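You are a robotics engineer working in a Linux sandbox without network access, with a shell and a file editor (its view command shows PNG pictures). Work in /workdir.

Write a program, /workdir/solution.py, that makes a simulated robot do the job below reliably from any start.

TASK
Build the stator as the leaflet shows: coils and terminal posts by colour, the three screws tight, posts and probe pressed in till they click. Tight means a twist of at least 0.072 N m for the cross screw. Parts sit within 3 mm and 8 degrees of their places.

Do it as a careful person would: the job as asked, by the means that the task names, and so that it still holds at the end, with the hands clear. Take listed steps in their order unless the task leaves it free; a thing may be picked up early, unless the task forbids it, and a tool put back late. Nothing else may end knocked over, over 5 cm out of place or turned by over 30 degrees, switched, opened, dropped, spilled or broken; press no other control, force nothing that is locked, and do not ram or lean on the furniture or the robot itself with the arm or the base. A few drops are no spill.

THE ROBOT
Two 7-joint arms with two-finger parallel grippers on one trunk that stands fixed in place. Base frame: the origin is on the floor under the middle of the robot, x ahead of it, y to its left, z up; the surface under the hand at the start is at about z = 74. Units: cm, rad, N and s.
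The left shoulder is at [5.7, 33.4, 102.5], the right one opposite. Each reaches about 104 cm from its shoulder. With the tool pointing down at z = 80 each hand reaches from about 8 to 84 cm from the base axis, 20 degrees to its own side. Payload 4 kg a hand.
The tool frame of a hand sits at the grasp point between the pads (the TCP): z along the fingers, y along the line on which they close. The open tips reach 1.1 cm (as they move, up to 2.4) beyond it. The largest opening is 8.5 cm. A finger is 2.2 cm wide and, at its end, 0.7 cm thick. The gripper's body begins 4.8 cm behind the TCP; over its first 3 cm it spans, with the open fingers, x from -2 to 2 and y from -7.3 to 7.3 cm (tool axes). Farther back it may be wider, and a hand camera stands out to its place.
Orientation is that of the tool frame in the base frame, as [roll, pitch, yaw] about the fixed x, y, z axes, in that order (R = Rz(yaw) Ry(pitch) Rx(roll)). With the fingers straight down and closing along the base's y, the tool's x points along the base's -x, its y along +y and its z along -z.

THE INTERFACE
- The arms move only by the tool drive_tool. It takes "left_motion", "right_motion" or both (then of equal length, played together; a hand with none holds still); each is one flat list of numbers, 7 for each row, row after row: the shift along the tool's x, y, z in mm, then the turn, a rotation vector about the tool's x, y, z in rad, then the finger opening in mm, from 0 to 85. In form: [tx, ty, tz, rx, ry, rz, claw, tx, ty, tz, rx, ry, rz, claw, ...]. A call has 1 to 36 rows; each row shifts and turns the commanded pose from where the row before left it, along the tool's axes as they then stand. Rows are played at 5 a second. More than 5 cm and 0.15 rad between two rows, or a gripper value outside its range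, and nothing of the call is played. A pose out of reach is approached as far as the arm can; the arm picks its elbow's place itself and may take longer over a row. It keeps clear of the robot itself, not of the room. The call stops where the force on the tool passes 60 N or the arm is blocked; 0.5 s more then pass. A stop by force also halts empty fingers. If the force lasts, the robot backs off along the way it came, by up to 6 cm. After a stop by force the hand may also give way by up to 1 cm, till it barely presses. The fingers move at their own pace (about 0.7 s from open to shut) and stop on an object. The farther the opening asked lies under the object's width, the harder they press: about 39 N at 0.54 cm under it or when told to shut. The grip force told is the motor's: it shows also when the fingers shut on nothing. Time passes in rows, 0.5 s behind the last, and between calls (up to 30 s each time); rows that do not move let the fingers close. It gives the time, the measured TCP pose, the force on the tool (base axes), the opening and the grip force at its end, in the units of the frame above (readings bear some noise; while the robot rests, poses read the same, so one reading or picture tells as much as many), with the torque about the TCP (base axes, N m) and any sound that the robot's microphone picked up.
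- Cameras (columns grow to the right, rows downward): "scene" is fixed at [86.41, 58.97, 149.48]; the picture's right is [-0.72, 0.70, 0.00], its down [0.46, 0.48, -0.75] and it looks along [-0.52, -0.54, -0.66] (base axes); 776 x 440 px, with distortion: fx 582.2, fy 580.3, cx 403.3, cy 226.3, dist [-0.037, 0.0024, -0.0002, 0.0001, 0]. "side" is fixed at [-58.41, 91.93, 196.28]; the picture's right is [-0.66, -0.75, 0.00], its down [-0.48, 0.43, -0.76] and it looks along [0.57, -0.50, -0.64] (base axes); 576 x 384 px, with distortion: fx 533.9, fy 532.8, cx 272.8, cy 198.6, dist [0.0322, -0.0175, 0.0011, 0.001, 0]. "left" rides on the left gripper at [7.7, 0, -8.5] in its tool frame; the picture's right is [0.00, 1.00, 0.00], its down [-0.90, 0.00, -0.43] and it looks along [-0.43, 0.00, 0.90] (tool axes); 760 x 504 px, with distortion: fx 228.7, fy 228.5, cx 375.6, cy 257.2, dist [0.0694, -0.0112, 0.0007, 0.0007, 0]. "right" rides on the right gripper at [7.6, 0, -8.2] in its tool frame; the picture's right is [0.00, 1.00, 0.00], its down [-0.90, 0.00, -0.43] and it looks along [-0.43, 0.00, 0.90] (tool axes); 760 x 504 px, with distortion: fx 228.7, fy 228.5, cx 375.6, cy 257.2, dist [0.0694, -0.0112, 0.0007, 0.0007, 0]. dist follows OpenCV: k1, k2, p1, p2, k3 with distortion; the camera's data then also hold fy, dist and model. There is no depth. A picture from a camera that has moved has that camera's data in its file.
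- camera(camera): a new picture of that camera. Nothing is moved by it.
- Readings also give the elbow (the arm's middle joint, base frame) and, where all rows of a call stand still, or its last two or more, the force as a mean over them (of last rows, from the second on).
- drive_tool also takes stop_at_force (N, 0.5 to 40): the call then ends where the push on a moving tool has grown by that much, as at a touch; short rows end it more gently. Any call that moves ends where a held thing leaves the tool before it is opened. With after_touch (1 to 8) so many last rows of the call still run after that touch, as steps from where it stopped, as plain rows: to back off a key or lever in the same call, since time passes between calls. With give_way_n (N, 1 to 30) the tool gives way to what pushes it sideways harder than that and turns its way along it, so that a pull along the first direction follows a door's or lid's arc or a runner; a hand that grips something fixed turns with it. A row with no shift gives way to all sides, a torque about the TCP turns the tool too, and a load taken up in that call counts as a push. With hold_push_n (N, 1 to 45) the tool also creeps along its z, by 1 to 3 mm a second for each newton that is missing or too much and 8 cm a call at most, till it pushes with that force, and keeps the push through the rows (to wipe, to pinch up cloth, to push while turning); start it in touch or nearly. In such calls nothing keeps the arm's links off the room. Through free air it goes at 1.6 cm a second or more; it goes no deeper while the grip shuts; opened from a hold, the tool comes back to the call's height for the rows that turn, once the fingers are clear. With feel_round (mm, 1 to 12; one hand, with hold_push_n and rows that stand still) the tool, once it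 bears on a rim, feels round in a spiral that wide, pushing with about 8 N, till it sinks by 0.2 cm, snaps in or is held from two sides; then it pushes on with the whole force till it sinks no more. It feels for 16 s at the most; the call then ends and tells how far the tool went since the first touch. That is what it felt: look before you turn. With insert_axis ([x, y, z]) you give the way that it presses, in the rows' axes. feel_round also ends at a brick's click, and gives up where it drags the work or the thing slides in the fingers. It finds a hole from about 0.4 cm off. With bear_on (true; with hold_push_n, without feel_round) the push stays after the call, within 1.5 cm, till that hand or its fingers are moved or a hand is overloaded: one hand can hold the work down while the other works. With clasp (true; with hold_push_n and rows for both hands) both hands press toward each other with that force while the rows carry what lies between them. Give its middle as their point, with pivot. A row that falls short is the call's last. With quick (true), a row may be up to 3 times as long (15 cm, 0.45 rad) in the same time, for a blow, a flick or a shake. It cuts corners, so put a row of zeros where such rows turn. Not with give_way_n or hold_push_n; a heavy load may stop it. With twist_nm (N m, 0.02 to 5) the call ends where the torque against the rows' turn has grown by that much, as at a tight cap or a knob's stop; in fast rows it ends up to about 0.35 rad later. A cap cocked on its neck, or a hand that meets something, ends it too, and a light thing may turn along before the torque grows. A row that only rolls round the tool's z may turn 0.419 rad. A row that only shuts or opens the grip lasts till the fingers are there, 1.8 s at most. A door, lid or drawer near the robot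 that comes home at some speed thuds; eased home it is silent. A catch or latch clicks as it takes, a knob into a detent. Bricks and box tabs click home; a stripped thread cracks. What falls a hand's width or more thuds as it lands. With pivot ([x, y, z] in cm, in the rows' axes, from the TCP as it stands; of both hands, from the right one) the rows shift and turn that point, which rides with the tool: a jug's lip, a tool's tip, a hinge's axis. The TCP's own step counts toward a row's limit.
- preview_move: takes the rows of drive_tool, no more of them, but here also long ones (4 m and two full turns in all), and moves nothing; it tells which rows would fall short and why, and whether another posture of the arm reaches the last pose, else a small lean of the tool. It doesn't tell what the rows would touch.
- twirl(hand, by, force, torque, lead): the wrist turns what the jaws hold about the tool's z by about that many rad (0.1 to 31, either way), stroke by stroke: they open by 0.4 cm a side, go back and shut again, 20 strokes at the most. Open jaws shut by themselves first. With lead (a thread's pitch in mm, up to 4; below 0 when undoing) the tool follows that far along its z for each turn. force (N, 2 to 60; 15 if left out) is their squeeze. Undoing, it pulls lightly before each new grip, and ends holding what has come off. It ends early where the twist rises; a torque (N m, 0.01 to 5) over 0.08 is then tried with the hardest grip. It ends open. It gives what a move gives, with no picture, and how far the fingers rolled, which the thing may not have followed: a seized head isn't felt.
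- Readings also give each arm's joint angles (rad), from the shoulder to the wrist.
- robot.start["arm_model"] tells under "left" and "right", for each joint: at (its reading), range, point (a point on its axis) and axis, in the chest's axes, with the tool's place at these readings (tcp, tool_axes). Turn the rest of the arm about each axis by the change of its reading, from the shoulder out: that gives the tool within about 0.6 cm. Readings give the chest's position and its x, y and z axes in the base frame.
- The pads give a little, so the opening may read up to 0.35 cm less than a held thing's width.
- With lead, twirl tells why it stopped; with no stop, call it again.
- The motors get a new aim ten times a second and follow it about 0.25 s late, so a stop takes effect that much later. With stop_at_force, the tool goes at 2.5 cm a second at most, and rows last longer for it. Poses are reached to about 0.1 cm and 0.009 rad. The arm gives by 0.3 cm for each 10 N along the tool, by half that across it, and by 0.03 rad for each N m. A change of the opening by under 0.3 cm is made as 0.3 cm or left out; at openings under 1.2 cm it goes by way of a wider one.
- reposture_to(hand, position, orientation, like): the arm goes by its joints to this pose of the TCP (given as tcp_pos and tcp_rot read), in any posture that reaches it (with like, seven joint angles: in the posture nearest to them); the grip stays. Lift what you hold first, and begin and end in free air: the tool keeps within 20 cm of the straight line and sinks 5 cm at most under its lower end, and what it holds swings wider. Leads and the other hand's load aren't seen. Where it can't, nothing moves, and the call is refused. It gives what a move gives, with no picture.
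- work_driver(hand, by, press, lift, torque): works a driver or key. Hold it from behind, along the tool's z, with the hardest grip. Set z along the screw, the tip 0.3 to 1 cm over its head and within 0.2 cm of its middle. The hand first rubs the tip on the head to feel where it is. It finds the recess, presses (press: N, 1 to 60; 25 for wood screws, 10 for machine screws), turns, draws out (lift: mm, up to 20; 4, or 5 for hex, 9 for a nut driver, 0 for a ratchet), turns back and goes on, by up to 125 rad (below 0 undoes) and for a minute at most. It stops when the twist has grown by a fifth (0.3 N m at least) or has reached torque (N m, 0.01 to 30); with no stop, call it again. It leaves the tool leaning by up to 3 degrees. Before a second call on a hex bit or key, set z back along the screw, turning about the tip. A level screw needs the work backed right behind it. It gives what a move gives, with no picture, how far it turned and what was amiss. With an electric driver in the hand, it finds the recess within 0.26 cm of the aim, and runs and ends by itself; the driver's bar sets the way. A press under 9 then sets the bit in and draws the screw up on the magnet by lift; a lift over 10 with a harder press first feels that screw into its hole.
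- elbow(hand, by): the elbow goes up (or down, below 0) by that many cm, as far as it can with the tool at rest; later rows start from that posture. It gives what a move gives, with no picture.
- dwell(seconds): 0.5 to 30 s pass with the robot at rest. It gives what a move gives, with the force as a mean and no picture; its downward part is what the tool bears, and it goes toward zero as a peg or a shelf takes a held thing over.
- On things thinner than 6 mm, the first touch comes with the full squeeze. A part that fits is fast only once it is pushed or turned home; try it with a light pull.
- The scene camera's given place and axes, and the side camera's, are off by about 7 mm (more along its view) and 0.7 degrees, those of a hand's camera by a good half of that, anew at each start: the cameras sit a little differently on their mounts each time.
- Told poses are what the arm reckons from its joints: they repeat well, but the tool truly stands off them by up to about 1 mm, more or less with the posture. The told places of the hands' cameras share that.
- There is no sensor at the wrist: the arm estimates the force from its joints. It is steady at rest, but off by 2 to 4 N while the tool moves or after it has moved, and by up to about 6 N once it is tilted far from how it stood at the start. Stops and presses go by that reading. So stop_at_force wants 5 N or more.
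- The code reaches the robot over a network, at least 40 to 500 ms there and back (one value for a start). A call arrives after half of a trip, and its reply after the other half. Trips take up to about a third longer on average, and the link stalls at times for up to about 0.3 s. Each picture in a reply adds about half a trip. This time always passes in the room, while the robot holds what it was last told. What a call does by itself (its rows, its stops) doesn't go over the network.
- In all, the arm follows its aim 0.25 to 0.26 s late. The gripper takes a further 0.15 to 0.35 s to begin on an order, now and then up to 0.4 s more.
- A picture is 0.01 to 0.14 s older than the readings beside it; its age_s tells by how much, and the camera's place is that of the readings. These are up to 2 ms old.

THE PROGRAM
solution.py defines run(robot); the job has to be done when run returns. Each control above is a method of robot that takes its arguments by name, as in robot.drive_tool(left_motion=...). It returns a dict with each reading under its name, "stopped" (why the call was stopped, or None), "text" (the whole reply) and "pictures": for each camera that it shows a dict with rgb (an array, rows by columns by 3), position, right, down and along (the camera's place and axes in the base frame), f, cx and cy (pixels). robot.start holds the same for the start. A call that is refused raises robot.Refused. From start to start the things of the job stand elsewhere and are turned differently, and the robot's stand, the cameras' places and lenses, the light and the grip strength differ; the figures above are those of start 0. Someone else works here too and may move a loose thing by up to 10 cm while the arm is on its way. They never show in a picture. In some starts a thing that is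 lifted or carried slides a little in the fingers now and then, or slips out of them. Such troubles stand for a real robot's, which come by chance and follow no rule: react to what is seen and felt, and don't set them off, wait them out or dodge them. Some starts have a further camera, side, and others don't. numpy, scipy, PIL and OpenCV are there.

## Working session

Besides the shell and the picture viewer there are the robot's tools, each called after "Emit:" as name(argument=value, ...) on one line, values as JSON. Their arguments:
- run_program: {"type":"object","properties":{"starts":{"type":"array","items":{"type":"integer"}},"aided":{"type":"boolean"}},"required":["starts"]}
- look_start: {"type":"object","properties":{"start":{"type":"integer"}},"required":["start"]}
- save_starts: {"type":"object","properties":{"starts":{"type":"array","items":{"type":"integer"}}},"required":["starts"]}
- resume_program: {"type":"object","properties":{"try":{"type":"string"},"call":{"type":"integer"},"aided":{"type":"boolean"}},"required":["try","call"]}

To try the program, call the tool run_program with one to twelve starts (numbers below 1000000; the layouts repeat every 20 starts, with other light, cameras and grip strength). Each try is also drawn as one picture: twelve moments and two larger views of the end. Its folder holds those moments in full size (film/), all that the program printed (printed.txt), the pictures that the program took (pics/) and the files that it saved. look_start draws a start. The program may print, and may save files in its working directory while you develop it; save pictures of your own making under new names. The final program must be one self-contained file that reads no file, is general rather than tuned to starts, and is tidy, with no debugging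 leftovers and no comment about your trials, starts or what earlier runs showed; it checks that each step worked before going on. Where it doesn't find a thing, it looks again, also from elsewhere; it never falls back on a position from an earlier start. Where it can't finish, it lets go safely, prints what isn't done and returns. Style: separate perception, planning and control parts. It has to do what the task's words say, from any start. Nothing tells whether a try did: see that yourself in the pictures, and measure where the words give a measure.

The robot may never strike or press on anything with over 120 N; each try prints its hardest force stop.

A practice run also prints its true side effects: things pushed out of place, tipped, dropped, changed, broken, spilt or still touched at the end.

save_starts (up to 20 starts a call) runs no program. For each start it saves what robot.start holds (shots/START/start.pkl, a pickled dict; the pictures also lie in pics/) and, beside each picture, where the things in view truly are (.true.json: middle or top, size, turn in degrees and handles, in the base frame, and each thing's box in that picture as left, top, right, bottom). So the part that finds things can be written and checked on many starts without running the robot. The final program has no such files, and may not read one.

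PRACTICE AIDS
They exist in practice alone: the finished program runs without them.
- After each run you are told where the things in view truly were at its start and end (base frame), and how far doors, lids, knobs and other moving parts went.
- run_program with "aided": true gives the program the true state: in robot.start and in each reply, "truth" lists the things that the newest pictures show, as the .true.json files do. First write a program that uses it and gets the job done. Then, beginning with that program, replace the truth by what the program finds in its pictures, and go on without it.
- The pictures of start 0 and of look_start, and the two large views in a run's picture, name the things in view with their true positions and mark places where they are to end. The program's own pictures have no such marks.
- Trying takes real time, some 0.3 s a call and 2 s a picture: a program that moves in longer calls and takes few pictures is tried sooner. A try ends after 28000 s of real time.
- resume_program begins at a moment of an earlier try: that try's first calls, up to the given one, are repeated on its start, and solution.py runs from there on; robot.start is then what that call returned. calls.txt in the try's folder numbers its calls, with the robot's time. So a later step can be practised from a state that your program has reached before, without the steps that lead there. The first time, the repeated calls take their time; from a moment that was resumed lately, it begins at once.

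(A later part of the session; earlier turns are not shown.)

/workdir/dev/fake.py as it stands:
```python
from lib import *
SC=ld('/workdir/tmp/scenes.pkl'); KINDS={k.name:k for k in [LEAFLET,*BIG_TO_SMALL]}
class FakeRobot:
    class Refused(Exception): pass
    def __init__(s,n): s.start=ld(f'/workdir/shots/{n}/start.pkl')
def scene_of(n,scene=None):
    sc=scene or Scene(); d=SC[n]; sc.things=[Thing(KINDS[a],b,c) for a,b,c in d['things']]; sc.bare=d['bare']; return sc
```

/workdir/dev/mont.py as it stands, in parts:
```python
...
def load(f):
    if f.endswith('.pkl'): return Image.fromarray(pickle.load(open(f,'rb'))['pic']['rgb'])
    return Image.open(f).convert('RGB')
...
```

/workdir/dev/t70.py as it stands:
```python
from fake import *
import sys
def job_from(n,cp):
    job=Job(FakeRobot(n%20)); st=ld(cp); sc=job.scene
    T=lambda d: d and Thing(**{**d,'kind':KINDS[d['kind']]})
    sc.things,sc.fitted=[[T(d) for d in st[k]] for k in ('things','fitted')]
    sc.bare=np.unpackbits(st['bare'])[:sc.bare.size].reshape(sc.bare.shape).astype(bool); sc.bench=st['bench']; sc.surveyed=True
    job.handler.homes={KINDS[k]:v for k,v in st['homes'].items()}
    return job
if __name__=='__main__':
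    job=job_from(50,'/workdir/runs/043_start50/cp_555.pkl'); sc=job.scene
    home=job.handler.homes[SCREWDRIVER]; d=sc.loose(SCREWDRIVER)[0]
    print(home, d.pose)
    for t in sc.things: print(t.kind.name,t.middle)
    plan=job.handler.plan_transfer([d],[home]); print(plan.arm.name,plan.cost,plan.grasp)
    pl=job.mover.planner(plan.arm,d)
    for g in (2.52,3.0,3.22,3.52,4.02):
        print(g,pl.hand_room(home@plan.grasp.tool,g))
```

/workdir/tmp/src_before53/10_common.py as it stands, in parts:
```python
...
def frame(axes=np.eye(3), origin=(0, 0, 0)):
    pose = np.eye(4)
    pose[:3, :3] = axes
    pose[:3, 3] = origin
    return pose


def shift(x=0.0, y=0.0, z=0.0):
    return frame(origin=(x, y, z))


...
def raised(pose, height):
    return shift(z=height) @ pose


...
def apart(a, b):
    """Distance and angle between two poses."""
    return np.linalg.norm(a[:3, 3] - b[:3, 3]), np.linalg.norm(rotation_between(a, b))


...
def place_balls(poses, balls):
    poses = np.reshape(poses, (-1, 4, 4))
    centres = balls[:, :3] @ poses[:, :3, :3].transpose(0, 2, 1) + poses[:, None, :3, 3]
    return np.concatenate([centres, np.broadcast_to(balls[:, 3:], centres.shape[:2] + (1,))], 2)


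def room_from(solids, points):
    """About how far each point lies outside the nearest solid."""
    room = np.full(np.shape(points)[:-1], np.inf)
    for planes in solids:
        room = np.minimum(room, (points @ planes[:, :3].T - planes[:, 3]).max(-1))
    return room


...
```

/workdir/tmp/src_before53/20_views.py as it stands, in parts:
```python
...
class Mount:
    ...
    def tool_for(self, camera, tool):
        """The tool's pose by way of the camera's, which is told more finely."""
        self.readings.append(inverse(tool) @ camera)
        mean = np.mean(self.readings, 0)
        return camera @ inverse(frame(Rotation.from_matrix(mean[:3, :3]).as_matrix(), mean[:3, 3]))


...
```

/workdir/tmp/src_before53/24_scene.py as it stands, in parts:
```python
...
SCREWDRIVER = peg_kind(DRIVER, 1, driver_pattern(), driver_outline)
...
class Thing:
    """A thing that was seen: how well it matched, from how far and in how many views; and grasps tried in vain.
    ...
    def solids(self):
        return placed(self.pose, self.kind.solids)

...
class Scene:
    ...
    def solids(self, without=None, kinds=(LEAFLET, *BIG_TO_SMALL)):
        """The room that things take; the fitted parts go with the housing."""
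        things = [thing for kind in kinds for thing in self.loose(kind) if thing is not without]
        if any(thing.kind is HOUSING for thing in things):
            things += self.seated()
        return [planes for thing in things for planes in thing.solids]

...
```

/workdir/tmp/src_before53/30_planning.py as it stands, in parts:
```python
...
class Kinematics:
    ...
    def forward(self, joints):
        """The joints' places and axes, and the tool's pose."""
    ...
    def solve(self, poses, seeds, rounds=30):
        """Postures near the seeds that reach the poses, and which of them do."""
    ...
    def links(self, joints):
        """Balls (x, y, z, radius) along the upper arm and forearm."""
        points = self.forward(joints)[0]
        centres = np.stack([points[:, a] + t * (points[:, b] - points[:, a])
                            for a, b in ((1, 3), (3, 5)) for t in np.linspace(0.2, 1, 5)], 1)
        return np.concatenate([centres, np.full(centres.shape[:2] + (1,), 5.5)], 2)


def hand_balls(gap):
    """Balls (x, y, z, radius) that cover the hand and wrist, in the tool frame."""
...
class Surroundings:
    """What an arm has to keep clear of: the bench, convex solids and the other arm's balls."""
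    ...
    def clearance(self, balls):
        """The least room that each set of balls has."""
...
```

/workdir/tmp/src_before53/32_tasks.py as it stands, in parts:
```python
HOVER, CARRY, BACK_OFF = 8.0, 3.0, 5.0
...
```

View /workdir/tmp/m.png

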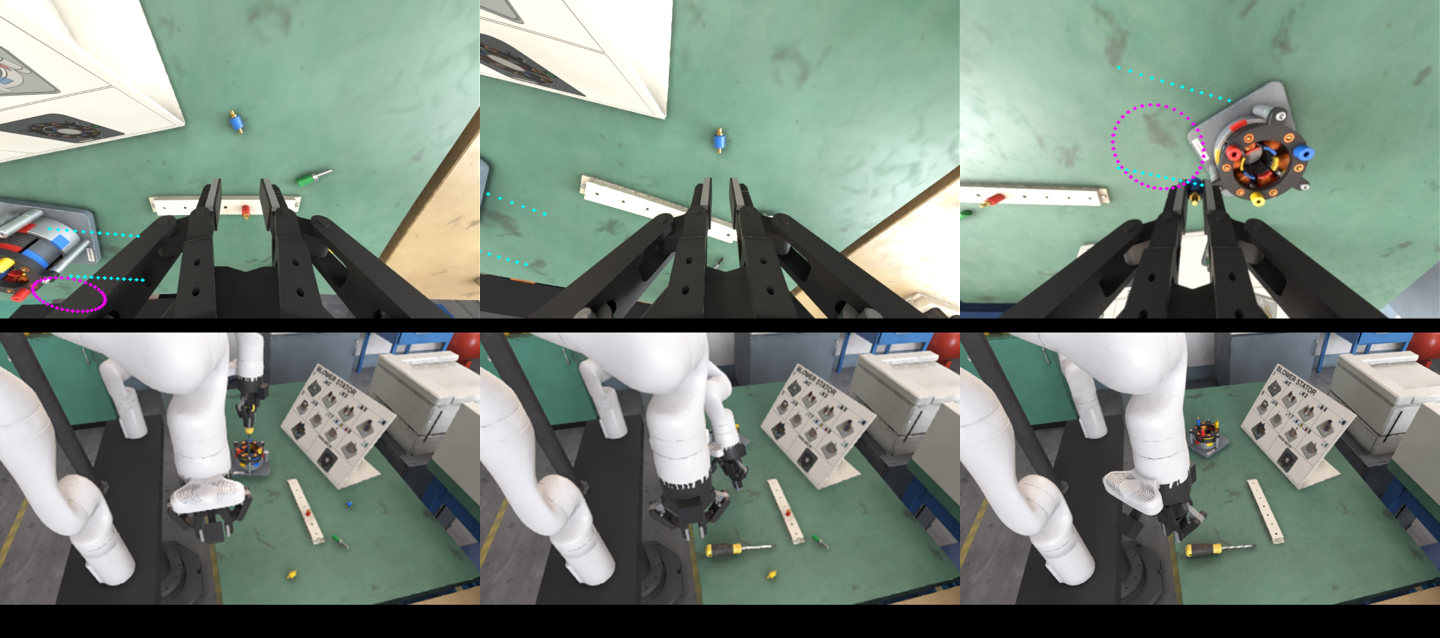

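```bash
cd /workdir/dev && cat > t82.py <<'EOF'
from t70 import *
d='/workdir/runs/053_start72'
job=job_from(72,d+'/cp_624.pkl'); sc=job.scene; st=ld(d+'/cp_624.pkl'); m=st['meeting']
L=job.rig.left; R=job.rig.right
ldp=st['arms'][0]['load']; L.load=Thing(SCREWDRIVER,ldp['pose']); L.gap=2.88; print(L.load.pose)
q=ld(d+'/v080.pkl')['joints']; q0=q[0]
p0=L.kinematics.forward(q0)[2][0]; print('from',p0[:3,3])
start=shift(49.15,-3.36,82.0+2+15.53)@frame(p0[:3,:3]); q0=L.kinematics.solve(start,q0)[0][0]
tool=L.tool_for(m['pose']); tool=raised(tool,max(m['above']['tool'][2,3]-tool[2,3],0))
print('goal',tool[:3,3],'planned posture at',L.kinematics.forward(m['above']['posture'])[2][0][:3,3],'yaw off',np.degrees(apart(tool,m['above']['tool'])[1]))
q1=L.kinematics.solve(tool,m['above']['posture'])[0][0]; print(q0,m['above']['posture'],q1)
for name,goal in (('planned',m['above']['posture']),('real',q1)):
    tools=L.kinematics.forward(np.linspace(q0,goal,14))[2]
    tips=(tools@L.load.pose)[:,:3,3]
    print(name,room_from(sc.solids(),tips).round(1)); 
print(tips.round(1))
ql=m['level']['posture']; w=m['level']['tool']@shift(z=-BACK_OFF); ql=R.kinematics.solve(w,ql)[0][0]
js=np.linspace(q[1],ql,14); S=Surroundings(sc.bench,sc.solids(),np.zeros((0,4)))
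print('level hop',S.clearance(np.concatenate([place_balls(R.kinematics.forward(js)[2],hand_balls(4)),R.kinematics.links(js)],1)).round(1))
EOF
python t82.py; grep -n "work_driver" ../runs/053_start72/log.txt | cut -c1-120 | head -30
```

```text
[[-1.     0.001  0.014 -0.196]
 [ 0.001  1.     0.003 -0.037]
 [-0.013  0.003 -1.    15.533]
 [ 0.     0.     0.     1.   ]]
from [ 48.99   -3.391 100.032]
goal [64.003 22.014 94.262] planned posture at [ 63.985  22.033 102.257] yaw off 90.07325434459068
[0.703 0.649 0.002 1.098 0.005 1.393 2.437] [ 0.189  0.716  0.009  0.888 -0.006  1.538 -0.182] [ 0.147  0.752 -0.066  1.079  0.033  1.311  1.368]
planned [ 1.8  2.   2.1  2.3  2.6  2.9  3.1  4.4  5.9  7.5  9.2 10.2 11.4 10.6]
real [1.8 2.  0.8 1.2 1.1 0.3 2.  4.3 5.6 5.2 7.4 8.9 7.7 6.5]
[[49.4 -3.3 84. ]
 [51.  -1.7 83.6]
 [52.5 -0.  83.2]
 [53.9  1.7 82.8]
 [55.3  3.5 82.4]
 [56.6  5.4 82. ]
 [57.8  7.3 81.6]
 [58.9  9.3 81.2]
 [60.  11.3 80.8]
 [60.9 13.4 80.4]
 [61.8 15.5 80. ]
 [62.6 17.6 79.5]
 [63.4 19.8 79.1]
 [64.  22.  78.7]]
level hop [27.4 25.  22.4 21.2 20.2 16.2 14.3 13.5 12.6 10.4  7.2  5.4  3.3  3.3]
117:[363 t=840 v48]    work_driver: the bit has left its recess | turned: 2.653
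120:[368 t=869 v49]    work_driver: the bit has slid off the head | turned: 0.367
125:[382 t=901 v51]    work_driver: the bit has left its recess | turned: 2.601
128:[388 t=930 v52]    work_driver: the bit has slid off the head | turned: 0.367
133:[399 t=960 v54]    work_driver: the bit has left its recess | turned: 2.513
136:[406 t=986 v55]    work_driver: the bit has slid off the head | turned: 0.0
141:[420 t=1030 v57]    work_driver: the bit has left its recess | turned: 2.827
144:[427 t=1060 v58]    work_driver: the bit has slid off the head | turned: 0.367
149:[441 t=1094 v60]    work_driver: the bit has left its recess | turned: 2.88
152:[448 t=1123 v61]    work_driver: the bit has left its recess | turned: 3.368
157:[461 t=1164 v63]    work_driver: the bit has slid off the head | turned: 0.087
160:[467 t=1207 v64]    work_driver: the bit has found no recess | turned: 2.461
173:[528 t=1401 v68]    work_driver: None | turned: 10.681
174:[529 t=1448 v68]    work_driver: the twist has grown | turned: 10.908
175:[530 t=1461 v68]    work_driver: the twist has grown | turned: 0.087
181:[546 t=1544 v70]    work_driver: None | turned: 12.462
182:[547 t=1596 v70]    work_driver: None | turned: 13.369
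183:[548 t=1648 v70]    work_driver: None | turned: 12.706
184:[549 t=1656 v70]    work_driver: the twist has grown | turned: 0.559
185:[550 t=1664 v70]    work_driver: the twist has grown | turned: 0.0
193:[574 t=1724 v73]    work_driver: the bit has slid off the head | turned: 0.0
196:[579 t=1757 v74]    work_driver: the bit has left its recess | turned: 2.81
201:[594 t=1839 v76]    work_driver: the bit has found no recess | turned: 0.0
204:[601 t=1894 v77]    work_driver: None | turned: 2.112
205:[602 t=1908 v77]    work_driver: the bit has left its recess | turned: 3.683
210:[615 t=1966 v79]    work_driver: it turns freely and follows no thread | turned: 9.983
213:[620 t=2032 v80]    work_driver: None | turned: 13.893
214:[621 t=2078 v80]    work_driver: None | turned: 14.277
215:[622 t=2090 v80]    work_driver: the twist has grown | turned: 1.501
216:[623 t=2098 v80]    work_driver: the twist has grown | turned: 0.087
```

```bash
cd /workdir; ls; ls src dev | head -120; wc -l src/*.py; ls runs | tail -15
```

```text
dev
log.txt
pics
runs
shots
solution.py
src
start0
tmp
dev:
base0.py
build.py
cam0.py
dry.py
e1.py
e2.py
e3.py
e4.py
e5.py
ed.py
ed42.py
ed43.py
exp
fake.py
hooks.py
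lg.sh
lib.py
lint.py
meas.py
meas2.py
mont.py
summ.py
t1.py
t10.py
t11.py
t12.py
t13.py
t14.py
t15.py
t16.py
t17.py
t18.py
t19.py
t2.py
t20.py
t21.py
t22.py
t23.py
t24.py
t25.py
t26.py
t27.py
t28.py
t29.py
t3.py
t30.py
t31.py
t32.py
t4.py
t40.py
t41.py
t42.py
t43.py
t44.py
t45.py
t46.py
t47.py
t48.py
t49.py
t5.py
t50.py
t51.py
t52.py
t53.py
t54.py
t55.py
t56.py
t57.py
t58.py
t59.py
t6.py
t60.py
t61.py
t62.py
t63.py
t64.py
t65.py
t66.py
t67.py
t68.py
t69.py
t7.py
t70.py
t71.py
t72.py
t73.py
t74.py
t75.py
t76.py
t77.py
t78.py
t79.py
t8.py
t80.py
t81.py
t82.py
t9.py

src:
10_common.py
20_views.py
22_shapes.py
24_scene.py
30_planning.py
32_tasks.py
40_control.py
42_lookout.py
44_handler.py
50_job.py
   262 src/10_common.py
   362 src/20_views.py
   302 src/22_shapes.py
   551 src/24_scene.py
   266 src/30_planning.py
   277 src/32_tasks.py
   247 src/40_control.py
   153 src/42_lookout.py
   263 src/44_handler.py
   355 src/50_job.py
  3038 total
050_start24
051_start21
052_start39
053_start66
053_start67
053_start68
053_start69
053_start70
053_start71
053_start72
053_start73
053_start74
053_start75
053_start76
053_start77
```

```bash
cd /workdir; cat src/44_handler.py
```

```text
class Handler:
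    """Takes things up, passes them from hand to hand and sets them down."""

    def __init__(self, lookout):
        self.lookout, self.mover, self.rig, self.scene = lookout, lookout.mover, lookout.rig, lookout.scene
        self.homes, self.meeting = {}, None

    def plan_transfer(self, things, goals, into=None):
        """The best way to bring one of some things to one of some goals, by either arm, or None."""
        plans = []
        for arm, thing in itertools.product(self.rig.arms, things):
            planner, shoulder = self.mover.planner(arm, thing), arm.kinematics.shoulder
            grasps = middle_grasps if self.scene.is_perched(thing) else any_grasps
            picks = (plan_picks(arm, planner, thing, grasps(thing, shoulder))
                     or plan_picks(arm, planner, thing, end_grasps(thing, shoulder)))
            plans.append(plan_placing(picks[:12], self.mover.planner(arm, into or thing), goals))
        return self.mover.handiest(plans)

    def spare_poses(self, thing, rest):
        """Poses for a thing on free bench, where both arms reach well and have room."""
        spots = self.scene.free_spots(4)
        reach = np.max([distance(spots, arm.kinematics.shoulder) for arm in self.rig.arms], 0)
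        costs = (3 * ramp(np.abs(reach - 52), 6, 30) + ramp(room_from(self.scene.solids(), spots + 4 * UP), 14, 3)
                 + 0.5 * self.scene.risk(spots + HOVER * UP) + 0.01 * distance(spots, thing.middle))
        poses = np.array([upright(*spot, yaw) @ rest for spot in spots[np.argsort(costs)[::3]]
                          for yaw in np.arange(6) * np.pi / 3])
        return poses[self.scene.has_room(thing.kind, poses)][:30]

    def pick(self, plan):
        """Takes a thing up. Gives False, with the hand empty, if it isn't as planned or isn't gripped."""
        arm, thing, grasp = plan.arm, plan.thing, plan.grasp
        planned = thing.pose @ grasp.tool
        arm.grip(grasp.opening)
        self.mover.send(arm, raised(planned, HOVER), plan.first)
        if not self.lookout.confirm(arm.look(), thing):
            note("NOT THERE", thing.kind.name, thing.middle)
            return False
        if grasp.lengthwise and apart(planned, thing.pose @ grasp.tool)[1] > np.pi / 2:
            thing.pose = about(thing.middle, turn(z=np.pi)) @ thing.pose
        tool = thing.pose @ grasp.tool
        length, angle = apart(planned, tool)
        note("pick", thing.kind.name, arm.name, thing.middle, round(thing.score, 2), np.round([length, angle, grasp.width, grasp.cost], 2), len(thing.tried))
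        as_planned = (length < 2 and angle < (0.8 if grasp.lengthwise else 0.3)
                      and plan_picks(arm, self.mover.planner(arm, thing), thing, [grasp]))
        thing.tried += (tool,)
        if not as_planned:
            return False
        self.homes.setdefault(thing.kind, thing.pose)
        if not self.take(arm, thing, grasp):
            return False
        self.scene.take_out(thing)
        arm.rise(CARRY)
        return True

    def take(self, arm, thing, grasp):
        """Goes down to a thing from above it and grips it, or else goes up again. Tells which."""
        tool = thing.pose @ grasp.tool
        arm.glide(raised(tool, HOVER - 1))
        if grasp.low:
            arm.glide(tool @ shift(z=-4.5), 1.5)
            height = arm.touch(tool, 0.8, -0.7, -tool[:3, 2])
            if grasp.sidle and height < 0.35:
                way = unit(tool[:3, 0] * [1, 1, 0]) * np.sign(apply(inverse(grasp.tool), thing.kind.middle)[0])
                arm.glide(shift(*grasp.sidle * way) @ arm.pose, 0.1, stop_at_force=6)
        else:
            if not arm.glide(tool, 1.0, stop_at_force=9)["stopped"]:
                arm.settle(tool)
            height = arm.pose[2, 3] - tool[2, 3]
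        offset = (inverse(tool) @ arm.pose)[:3, 3] * [1, 0, not grasp.low]
        gripped = height < 0.35 and arm.close_on(grasp)
        note("gripped", gripped, round(height, 2), arm.gap, arm.force)
        if not gripped:
            arm.grip(grasp.opening)
            arm.glide(tool @ shift(z=-4.5), 1.5)
            arm.glide(raised(tool, HOVER))
            return False
        arm.load = Thing(thing.kind, shift(*-offset) @ inverse(grasp.tool))
        return True

    @staticmethod
    def let_go(arm, play):
        arm.load = None
        arm.grip(arm.gap + play)

    def put_down(self, arm, poses):
        """Sets the load down on the bench in the best of some poses. Tells whether any is in reach."""
        tools = [arm.tool_for(pose) for pose in poses]
        stance = tools and plan_stance(arm, self.mover.planner(arm), tools, arm.gap + 1, CARRY)
        if not stance or not np.isfinite(stance.cost):
            return False
        self.mover.go_over(stance, CARRY)
        height = arm.touch(stance.tool, 1.2, -0.6)
        note("put down", round(height, 2), arm.held.middle)
        if height > 2.2:
            arm.rise(HOVER - height)
            raise Setback(f"something is in the way of the {arm.load.kind.name}")
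        thing, by_head = Thing(arm.load.kind, stance.tool @ arm.load.pose, views=4), arm.holds_head
        self.let_go(arm, 1.1)
        arm.glide(arm.pose @ shift(z=-3), 1.5)
        arm.glide(raised(stance.tool, HOVER))
        if by_head or height > 0.9:
            self.lookout.follow(thing)
        else:
            self.scene.things.append(thing)
        return True

    def set_aside(self, arm):
        """Lays the load down on free bench."""
        if arm.load.kind is SCREWDRIVER and arm.holds_head:
            arm = self.pass_back(arm)
        for rest in restings(arm.load.kind, arm.holds_head):
            if self.put_down(arm, self.spare_poses(arm.held, rest)):
                return
        raise Setback(f"there is no room for the {arm.load.kind.name}")

    def shed(self, arm):
        """Lowers the load as it is held, if possible over free bench, and lets go. Gives the thing."""
        spots = self.scene.free_spots(5)
        with contextlib.suppress(Refusal):
            self.mover.skim(arm, spots[np.argsort(distance(spots, arm.held.middle))[:60:5]])
        arm.glide(raised(arm.pose, self.scene.bench - arm.pose[2, 3]), 0.5, stop_at_force=6)
        thing = arm.held
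        self.let_go(arm, 1.5)
        arm.rise(HOVER)
        return thing

    def move(self, thing, poses):
        """Tries to move a thing to one of some poses on the bench. Tells whether a way for that is known."""
        plan = self.plan_transfer([thing], poses)
        if plan and self.pick(plan) and not self.put_down(plan.arm, poses):
            self.set_aside(plan.arm)
        return plan is not None

    def restage(self, things):
        """Moves one of some things to where both hands can get at it, standing a coil up if that can be done."""
        def moved(thing):
            rests = restings(thing.kind, thing.kind.peg and thing.stands)
            return any(self.move(thing, self.spare_poses(thing, rest)) for rest in rests)

        if not any(moved(thing) for thing in things):
            thing = things[self.lookout.inspections % len(things)]
            if self.lookout.inspect(thing) and not moved(thing):
                thing.tried = ()
                if not (thing.kind.peg and thing.stands):
                    self.drag(thing)

    def drag(self, thing):
        """Draws a thing that can't be gripped where it lies into the open, with shut fingertips on top of it."""
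        balls = place_balls(thing.pose, thing.kind.balls)[0]
        tops = balls[:, :3] + balls[:, 3:] * UP
        top, others = tops[tops[:, 2] > tops[:, 2].max() - 0.1].mean(0), self.scene.solids(thing)
        ways = circle(3.0, 36, 0)
        room = sum(np.minimum(room_from(others, balls[:, :3] + part * ways[:, None]).min(1), 5) for part in (0.4, 1))
        way = ways[np.argmax(room - 0.3 * self.scene.risk(top + ways) - 0.02 * np.linalg.norm(top + ways, axis=1))]
        stances = (self.mover.handiest(plan_poke(arm, self.mover.planner(arm, thing), top + part * way,
                                                 fingertip(0) * UP, 0, 4, np.arctan2(way[1], way[0]))
                                       for arm in self.rig.arms) for part in (0, 0.15, 0.25))
        stance = next(filter(None, stances), None)
        self.mover.go_over(stance, 4)
        arm = stance.arm
        arm.grip(0)
        height = arm.touch(stance.tool, 1.5, self.scene.bench - top[2] - 0.3)
        if top[2] + height < self.scene.bench + RACK_TOP * self.scene.is_perched(thing) + 0.25:
            self.scene.marks.append(replace(thing))
        else:
            arm.glide(shift(*way - 0.1 * UP) @ arm.pose, 1.0)
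        note("dragged", thing.kind.name, thing.middle, round(height, 2), way, arm.pose[:3, 3] - stance.tool[:3, 3], arm.force)
        arm.rise(HOVER)
        self.lookout.inspect(thing)

    def free_hands(self):
        """Draws the hands up out of whatever they were at, and empties them."""
        for arm in self.rig.arms:
            if arm.pose[2, 2] < -0.5 and arm.pose[2, 3] < 103:
                arm.rise(4)
        for arm in self.rig.arms:
            if arm.load:
                self.set_aside(arm)

    def take_by_head(self, kind, holds):
        """Gets a peg into a hand by one of some (arm, head grasp), and gives that arm.

        A lying peg is stood up by the other hand; one that lies awkwardly is first laid elsewhere.
        """
        if not holds:
            raise Setback(f"no hand reaches the place for the {kind.name}")
        bearable = min(head.cost for _, head in holds) + 3
        for _ in range(8):
            things = self.lookout.find_head(kind)
            options = [(pick, head) for thing in things for arm, head in holds
                       for pick in self.plan_first_grip(thing, arm, head)[:1]]
            plan, head = min(options, key=lambda option: option[0].cost, default=(None, None))
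            if not plan or plan.cost > bearable:
                self.restage(things)
                bearable = np.inf
            elif self.pick(plan):
                return plan.arm if plan.thing.stands else self.pass_on(plan.arm, head)
        raise Setback(f"the {kind.name} couldn't be picked up")

    def plan_first_grip(self, thing, arm, head):
        """The picks by which a peg can come into a head grasp of an arm."""
        if self.scene.is_perched(thing):
            return []
        if thing.stands:
            return plan_picks(arm, self.mover.planner(arm, thing), thing, spun(head))
        grasps = [replace(grasp, cost=grasp.cost + head.cost)
                  for grasp in waist_grasps(thing, arm.other.kinematics.shoulder)]
        return plan_picks(arm.other, self.mover.planner(arm.other, thing), thing, grasps)

    def meeting_spots(self):
        """Places in the air, each with its risk."""
        spots = np.array([(x, y, self.scene.bench + z) for x in (36, 44, 51, 58, 64) for y in (-22, -11, 0, 11, 22)
                          for z in (9, 13.5, 16.5, 21)])
        return np.c_[spots, self.scene.risk(spots)]

    def pass_on(self, giver, head):
        """Stands a peg up and lets the other hand take it by the head. Gives that arm."""
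        taker, kind = giver.other, giver.load.kind
        waist = Grasp(inverse(giver.load.pose), giver.gap, giver.gap + 1.4, slack=0.1)
        meeting = self.meeting = plan_meeting(giver, self.mover.planner(giver), taker, self.mover.planner(taker),
                                              kind, waist, head, self.meeting_spots())
        if not meeting:
            raise Setback("the hands find no place to meet")
        self.mover.go_over(meeting.level, 0)
        taker.grip(head.opening)
        self.mover.travel(taker, raised(meeting.above.tool, HOVER), meeting.above.posture)
        self.hand_over(giver, taker, head, giver.held.pose @ inverse(meeting.pose) @ meeting.above.tool)
        return taker

    def pass_back(self, giver):
        """Undoes the last handover, though the peg may have slid since. Gives the arm that then holds it."""
        taker, meeting = giver.other, self.meeting
        tool = giver.tool_for(meeting.pose)
        tool = raised(tool, max(meeting.above.tool[2, 3] - tool[2, 3], 0))
        self.mover.send(giver, tool, meeting.above.posture)
        giver.settle(tool)
        taker.grip(meeting.waist.opening)
        waiting = meeting.level.tool @ shift(z=-BACK_OFF)
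        self.mover.travel(taker, waiting, taker.kinematics.solve(waiting, meeting.level.posture)[0][0])
        self.hand_over(giver, taker, meeting.waist, meeting.level.tool)
        return taker

    def hand_over(self, giver, taker, grasp, tool):
        """The taker, which waits short of a tool pose, goes there and takes the giver's load by a grasp."""
        waiting = taker.pose
        taker.glide(tool @ shift(z=-BACK_OFF), 1.5)
        met = taker.glide(tool, 0.6, stop_at_force=7)["stopped"]
        if not met:
            taker.settle(tool)
        pose = inverse(taker.pose) @ giver.held.pose
        if apart(taker.pose, tool)[0] > 0.35 or not taker.close_on(grasp):
            note("HANDOVER FAILED", met, taker.gap)
            taker.grip(grasp.opening)
            taker.glide(waiting, 1.5)
            raise Setback("the handover failed")
        note("taker gap", taker.gap, bool(met), taker.force, giver.force)
        pose[1, 3] = 0
        back_off = HOVER if giver.holds_head else BACK_OFF
        taker.load = Thing(giver.load.kind, pose)
        self.let_go(giver, 1.2)
        giver.glide(giver.pose @ shift(z=-back_off), 1.5)
```

```bash
cd /workdir; cat src/50_job.py
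```

```text
# ======================================================================================
# The job
# ======================================================================================

TRIES, PATIENCE = 8, 1500.0
PRESS_FORCES = (20, 28, 36, 45)
TIGHT, THREAD_TURN, THREAD_LENGTH = 0.15, 38.0, 0.5


def nudge(count):
    """Nothing at the first try, then small shifts to all sides."""
    return shift(*polar(0.13 * min(count, 1), 2.4 * count))


class Job:
    """The leaflet's steps. Each can be begun anew after a setback."""

    def __init__(self, robot):
        self.rig, self.scene = Rig(robot), Scene()
        self.mover = Mover(self.rig, self.scene)
        self.lookout = Lookout(self.mover)
        self.handler = Handler(self.lookout)
        self.pegs, self.clicks_before, self.turned = {}, {}, Counter()

    def steps(self):
        steps = [("finding the parts", self.lookout.survey)]
        steps += [(f"{colour} coils", partial(self.fit_coils, colour)) for colour in POCKETS]
        steps.append(("ring", self.fit_ring))
        steps += [(f"screw {k}", partial(self.fit_screw, hole)) for k, hole in enumerate(SCREW_HOLES, 1)]
        steps += [(f"tightening screw {k}", partial(self.tighten, hole)) for k, hole in enumerate(SCREW_HOLES, 1)]
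        steps.append(("laying the screwdriver down", self.lay_driver_down))
        steps += [(hole.kind.name, partial(self.fit_till_click, hole)) for hole in CLICK_HOLES]
        return steps + [("putting the screwdriver back", self.put_back_driver)]

    def attempt(self, name, work):
        """Tells whether a step gets done within its tries. Things are sought for as long as patience lasts."""
        self.lookout.deadline = self.rig.clock + PATIENCE
        for _ in range(TRIES):
            try:
                work()
                return True
            except Setback as setback:
                print(f"{name}: {setback}")
                note("SETBACK", name, setback)
                self.recover(setback)
                if isinstance(setback, Missing):
                    break
        return False

    def recover(self, setback):
        """Empties the hands and looks at what may have changed."""
        lost = None
        for count in range(5):
            lost = setback.thing if isinstance(setback, Lost) else lost
            try:
                for arm in self.rig.arms:
                    if arm.load and count > 1:
                        lost = self.handler.shed(arm)
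                self.handler.free_hands()
                if lost:
                    self.lookout.follow(lost)
                if self.scene.loose(HOUSING):
                    self.lookout.review_housing()
                return
            except Setback as another:
                note("SETBACK in recovery", another)
                setback = another

    def finish(self):
        """Lets go of what is still held, low over the bench if there's no better way, and clears the hands."""
        for arm in self.rig.arms:
            with contextlib.suppress(Setback):
                if arm.load:
                    self.handler.shed(arm)
        for arm in self.rig.arms:
            with contextlib.suppress(Setback):
                self.mover.park(arm)

    # ---- Coils and ring ----

    def fit_coils(self, colour):
        seats = [upright(0, 0, COIL_SEAT, angle) for angle in POCKETS[colour]]
        while self.scene.wanted(COILS[colour]):
            free = [seat for seat in seats if not any(np.allclose(seat, part.pose) for part in self.scene.fitted)]
            self.set_in(COILS[colour], free, self.lower_coil)

    def fit_ring(self):
        if self.scene.wanted(RING):
            self.set_in(RING, [shift(z=PILLAR_TOP)], self.lower_ring)

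    def bring(self, kind, seats):
        """Holds a part above one of its seats. One that has toppled or is out of the way is set up anew first."""
        for _ in range(8):
            things, housing = self.lookout.find(kind), self.scene.housing
            goals = [housing.pose @ seat for seat in seats]
            plan = self.handler.plan_transfer([thing for thing in things if thing.stands], goals, housing)
            if not plan:
                self.handler.restage(things)
            elif self.handler.pick(plan):
                self.mover.send(plan.arm, raised(plan.arm.tool_for(goals[plan.goal]), HOVER), plan.last)
                return plan
        raise Setback(f"the {kind.name} couldn't be picked up")

    def set_in(self, kind, seats, lower):
        """Lowers a part into a seat and sees that it lies there, even if it fell; else it is lifted and tried again."""
        plan = self.bring(kind, seats)
        arm, seat = plan.arm, seats[plan.goal]
        for count in range(7):
            above = raised(arm.tool_for(self.scene.housing.pose @ seat), HOVER)
            with contextlib.suppress(Lost):
                self.lookout.check_housing(self.lookout.check_load(arm))
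                if lower(arm, self.scene.housing.pose @ seat @ nudge(count)):
                    self.handler.let_go(arm, 0.5)
            if not arm.load:
                arm.rise(above[2, 3] - arm.pose[2, 3])
                found = self.lookout.check_seat(arm, kind, seat)
                self.scene.fitted.append(Thing(kind, seat))
                if found is None:
                    return
                grasp = replace(plan.grasp, opening=plan.grasp.width + 0.8)
                arm.grip(grasp.opening)
                self.mover.send(arm, raised(found @ grasp.tool, HOVER))
                if not self.handler.take(arm, Thing(kind, found), grasp):
                    raise Setback(f"the {kind.name} sits badly and can't be gripped")
                self.scene.fitted.pop()
            arm.rise(above[2, 3] - arm.pose[2, 3])
        raise Setback(f"the {kind.name} won't go into its place")

    @staticmethod
    def lower_coil(arm, pose):
        """Tells whether it gets into its pocket. A fingertip may meet the next coil; then it falls the last bit."""
        entry, tool = arm.tool_for(pose @ shift(x=-0.1)), arm.tool_for(pose @ shift(x=0.03))
        arm.glide(raised(entry, HOVER - 1))
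        arm.settle(raised(entry, HOVER - 1))
        arm.glide(raised(entry, 1.75), 0.5, stop_at_force=8)
        note("entered", (arm.pose - entry)[:3, 3], arm.force)
        if arm.pose[2, 3] - tool[2, 3] > 2.05:
            return False
        arm.glide(raised(tool, 1.7), 0.3, stop_at_force=8)
        arm.glide(raised(tool, -0.3), 0.3, stop_at_force=7)
        note("lowered", (arm.pose - tool)[:3, 3], arm.force)
        return True

    @staticmethod
    def lower_ring(arm, pose):
        """Tells whether it gets down over the coils' pins."""
        height = arm.touch(arm.tool_for(pose), 1.5, -0.3)
        note("lowered", (arm.pose - arm.tool_for(pose))[:3, 3], arm.force)
        return height < 0.5

    # ---- Screws, posts and probe ----

    def insert(self, hole):
        """Stands a peg in its hole. One that slips away right above may have fallen in."""
        peg, holds = hole.kind.peg, []
        hover = max(hole.depth, peg.length - peg.neck) + 2
        for arm, lean in itertools.product(self.rig.arms, rad([0, 8, -8, 16, -16])):
            head = head_grasp(peg, lean)
            tools = [self.scene.seat(hole) @ grasp.tool for grasp in spun(head)]
            cost = head.cost + plan_stance(arm, self.mover.planner(arm), tools, head.width + 0.6, hover).cost
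            holds += [(arm, replace(head, cost=cost))] if np.isfinite(cost) else []
        arm = self.handler.take_by_head(hole.kind, holds)
        tools = [self.scene.seat(hole) @ grasp.tool for grasp in spun(Grasp(inverse(arm.load.pose), 0, 0), 24)]
        stance = plan_stance(arm, self.mover.planner(arm), tools, arm.gap + 0.6, hover)
        self.clicks_before[hole] = self.rig.clicks
        try:
            self.mover.go_over(stance, hover)
            self.find_hole(arm, hole, hover)
            self.handler.let_go(arm, 0.6)
        except Lost as lost:
            if distance(lost.thing.middle, self.scene.seat(hole)[:3, 3]) > 4:
                raise
        self.pegs[hole] = Thing(hole.kind, inverse(self.scene.housing.pose) @ self.scene.seat(hole))
        self.scene.fitted.append(self.pegs[hole])
        arm.rise(max(stance.tool[2, 3] + hover - arm.pose[2, 3], 0))

    def find_hole(self, arm, hole, hover):
        for count in range(2):
            self.lookout.check_housing(arm.look().behind(arm.held.solids))
            note_truth(self.rig, arm.held)
            seat = self.scene.seat(hole) @ nudge(count)
            tool = arm.tool_for(along(UP, seat[:3, 3], arm.held.pose[:3, 0]))
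            if self.lower_peg(arm, tool, hole.depth):
                return
            arm.rise(tool[2, 3] + hover - arm.pose[2, 3])
        raise Setback(f"the {hole.kind.name} won't go into its hole")

    @staticmethod
    def lower_peg(arm, tool, depth):
        """Feels it into its hole, and tells whether it comes to bear deep in there."""
        height = arm.touch(tool, depth + 0.6, -0.8)
        note("inserted", (arm.pose - tool)[:3, 3], arm.force)
        if height < -0.7:
            return False
        hemmed_in = "held from two sides" in (arm.push(8, 3, feel_round=4)["stopped"] or "")
        note("felt", (arm.pose - tool)[:3, 3], arm.force)
        highest, play = (depth - 0.15, 0.65) if hemmed_in else (depth / 2, 0.35)
        return -0.7 < arm.pose[2, 3] - tool[2, 3] < highest and distance(arm.pose[:3, 3], tool[:3, 3]) < play

    def finger_on(self, hole):
        """Sets shut fingertips on the head of a peg, which is first put into its hole. Gives the arm."""
        if hole not in self.pegs:
            self.insert(hole)
        top, proud = apply(self.scene.seat(hole), hole.kind.peg.length * UP), 0.15
        stance = self.mover.handiest(plan_poke(arm, self.mover.planner(arm), top + proud * UP, fingertip(0) * UP, 0,
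                                               hole.depth + 2) for arm in self.rig.arms)
        self.mover.go_over(stance, hole.depth + 2)
        stance.arm.grip(0)
        height = stance.arm.touch(stance.tool, hole.depth + 0.3, -0.9) + proud
        note("head at", hole.kind.name, round(height, 2), stance.arm.force, round(stance.cost, 2))
        if height < -0.55:
            self.scene.fitted.remove(self.pegs.pop(hole))
            raise Lost(Thing(hole.kind, self.scene.seat(hole)))
        return stance.arm

    def fit_screw(self, hole):
        self.finger_on(hole).rise(3)

    def fit_till_click(self, hole):
        arm = self.finger_on(hole)
        for force in PRESS_FORCES:
            if self.rig.clicks == self.clicks_before[hole]:
                arm.push(force, 12, give_way_n=2)
                note("pushed", force, arm.pose[:3, 3], arm.force)
        arm.rise(3)
        if self.rig.clicks == self.clicks_before[hole]:
            raise Setback(f"the {hole.kind.name} didn't click")

    # ---- The screwdriver ----

    def head_of(self, hole):
        """The top of a screw, as far as it has been driven."""
        sunk = THREAD_LENGTH * min(self.turned[hole] / THREAD_TURN, 1)
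        return apply(self.scene.housing.pose, hole.tip + (PILLAR_TOP + SCREW.length - sunk) * UP)

    def take_driver(self, holes):
        """Gets the driver into the hand that can hold it most upright over some screws."""
        head, holds = head_grasp(DRIVER, 0), []
        for arm in self.rig.arms:
            cost = max(plan_poke(arm, self.mover.planner(arm), self.head_of(hole), inverse(head.tool)[:3, 3],
                                 head.width, 2.5).cost for hole in holes)
            holds += [(arm, replace(head, cost=cost))] if np.isfinite(cost) else []
        return self.handler.take_by_head(SCREWDRIVER, holds)

    def gauge_driver(self, arm):
        """Finds the driver's tip over free bench, and sets the driver straight where it has tipped in the grip."""
        def costs(spots):
            return distance(spots, arm.pose[:3, 3]) + 18 * self.scene.risk(spots + DRIVER.length / 2 * UP)

        for spot in self.mover.over_bare_bench(arm, arm.load.pose[:3, 3], costs):
            for straighten in (False, True):
                if not self.find_tip(arm, spot, straighten):
                    break
                if abs(arm.load.pose[0, 3]) < 0.8:
                    return
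        raise Setback("the screwdriver doesn't sit straight in the hand")

    @staticmethod
    def find_tip(arm, spot, straighten=False):
        """Finds the tip's depth by touch and its offset by sight. While it rests, the hand can move over it."""
        height = arm.touch(shift(*spot - arm.held.pose[:3, 3]) @ arm.pose, 1.5, -1.5)
        arm.load.pose = shift(z=height) @ arm.load.pose
        if straighten:
            goal = arm.pose @ shift(x=arm.load.pose[0, 3])
            arm.drive([arm.pose] * 2 + between(arm.pose, goal, 8) + [goal] * 2, hold_push_n=8)
            arm.load.pose = shift(z=arm.load.pose[2, 3]) @ frame(DOWN)
        arm.rise(3)
        found = bit_in_view(arm.look(), arm.load.pose)
        note("bit", round(height, 2), round(found.share, 2), found.pose[:3, 3], arm.gap)
        if found.share > 0.65:
            arm.load.pose = found.pose
        return found.share > 0.65 and abs(height) < 1.3

    def set_driver_on(self, arm, hole):
        """Holds the driver's tip just over a screw's head. Tells whether the way there was free."""
        tip = arm.load.pose[:3, 3]
        stance = plan_poke(arm, self.mover.planner(arm), self.head_of(hole), tip, arm.gap, 2.5)
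        self.mover.go_over(stance, 2.5)
        self.lookout.check_housing(arm.look().behind(arm.held.solids))
        tool = shift(*(self.head_of(hole) + 0.6 * UP - apply(stance.tool, tip))) @ stance.tool
        if arm.glide(tool, 1.0, stop_at_force=9)["stopped"]:
            arm.rise(2)
            return False
        arm.settle(tool)
        note("aim", arm.held.pose[:3, 3], "lean", round(np.degrees(angle_between(arm.pose[:3, 2], -UP)), 1), arm.joints)
        note_truth(self.rig, Thing(SCREWS, self.scene.seat(hole)))
        return True

    def drive_screw(self, arm, hole):
        """Tells whether the screw has twice in a row resisted the twist."""
        resisted = 0
        for _ in range(8):
            reply = self.rig.call("work_driver", hand=arm.name, by=60, press=10, lift=4, torque=TIGHT)
            self.turned[hole] += reply.get("turned") or 0
            resisted = resisted + 1 if "twist" in (reply["stopped"] or "") else 0
            if resisted == 2 or reply["stopped"] and not resisted:
                break
        arm.rise(2)
        return resisted == 2

    def driver_hand(self):
        """The arm that holds the driver ready for work, or None."""
        return next((arm for arm in self.rig.arms if arm.load and arm.load.kind is SCREWDRIVER and arm.holds_head),
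                    None)

    def tighten(self, hole):
        """A screw that resists before it has been run down is tried a second time, with the driver set on anew."""
        if not self.driver_hand():
            self.handler.free_hands()
            self.take_driver(SCREW_HOLES[SCREW_HOLES.index(hole):])
        arm, proofs = self.driver_hand(), 0
        for count in range(12):
            if count % 2 == 0:
                self.gauge_driver(arm)
            if self.set_driver_on(arm, hole) and self.drive_screw(arm, hole):
                proofs += 1
                if proofs == 2 or self.turned[hole] > 0.6 * THREAD_TURN:
                    return
        raise Setback("the screw doesn't get tight")

    def driver_places(self):
        """Where the driver lay, and right beside that."""
        return [shift(*way) @ self.handler.homes[SCREWDRIVER] for way in [0 * UP, *circle(1.0, 4, 0)]]

    def lay_driver_down(self):
        if self.driver_hand():
            self.handler.put_down(self.handler.pass_back(self.driver_hand()), self.driver_places())
        self.handler.free_hands()

    def put_back_driver(self):
        home = Thing(SCREWDRIVER, self.handler.homes[SCREWDRIVER])
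        for _ in range(6):
            driver = self.lookout.find(SCREWDRIVER)[0]
            if not self.lookout.inspect(driver):
                continue
            angle = angle_between(driver.pose[:3, 2], home.pose[:3, 2])
            note("driver home", round(distance(driver.middle, home.middle), 2), round(angle, 2))
            if distance(driver.middle, home.middle) < 3.5 and angle < 0.35:
                return
            if not self.handler.move(driver, self.driver_places()):
                self.handler.restage([driver])
        raise Setback("the screwdriver isn't back in its place")


def run(robot):
    job = Job(robot)
    steps = job.steps()
    steps = restore(job, steps)
    while steps and job.attempt(*steps[0]):
        steps.pop(0)
        checkpoint(job, steps)
    job.finish()
    print("Not done: " + ", ".join(name for name, _ in steps) if steps else "The stator is built.")
```

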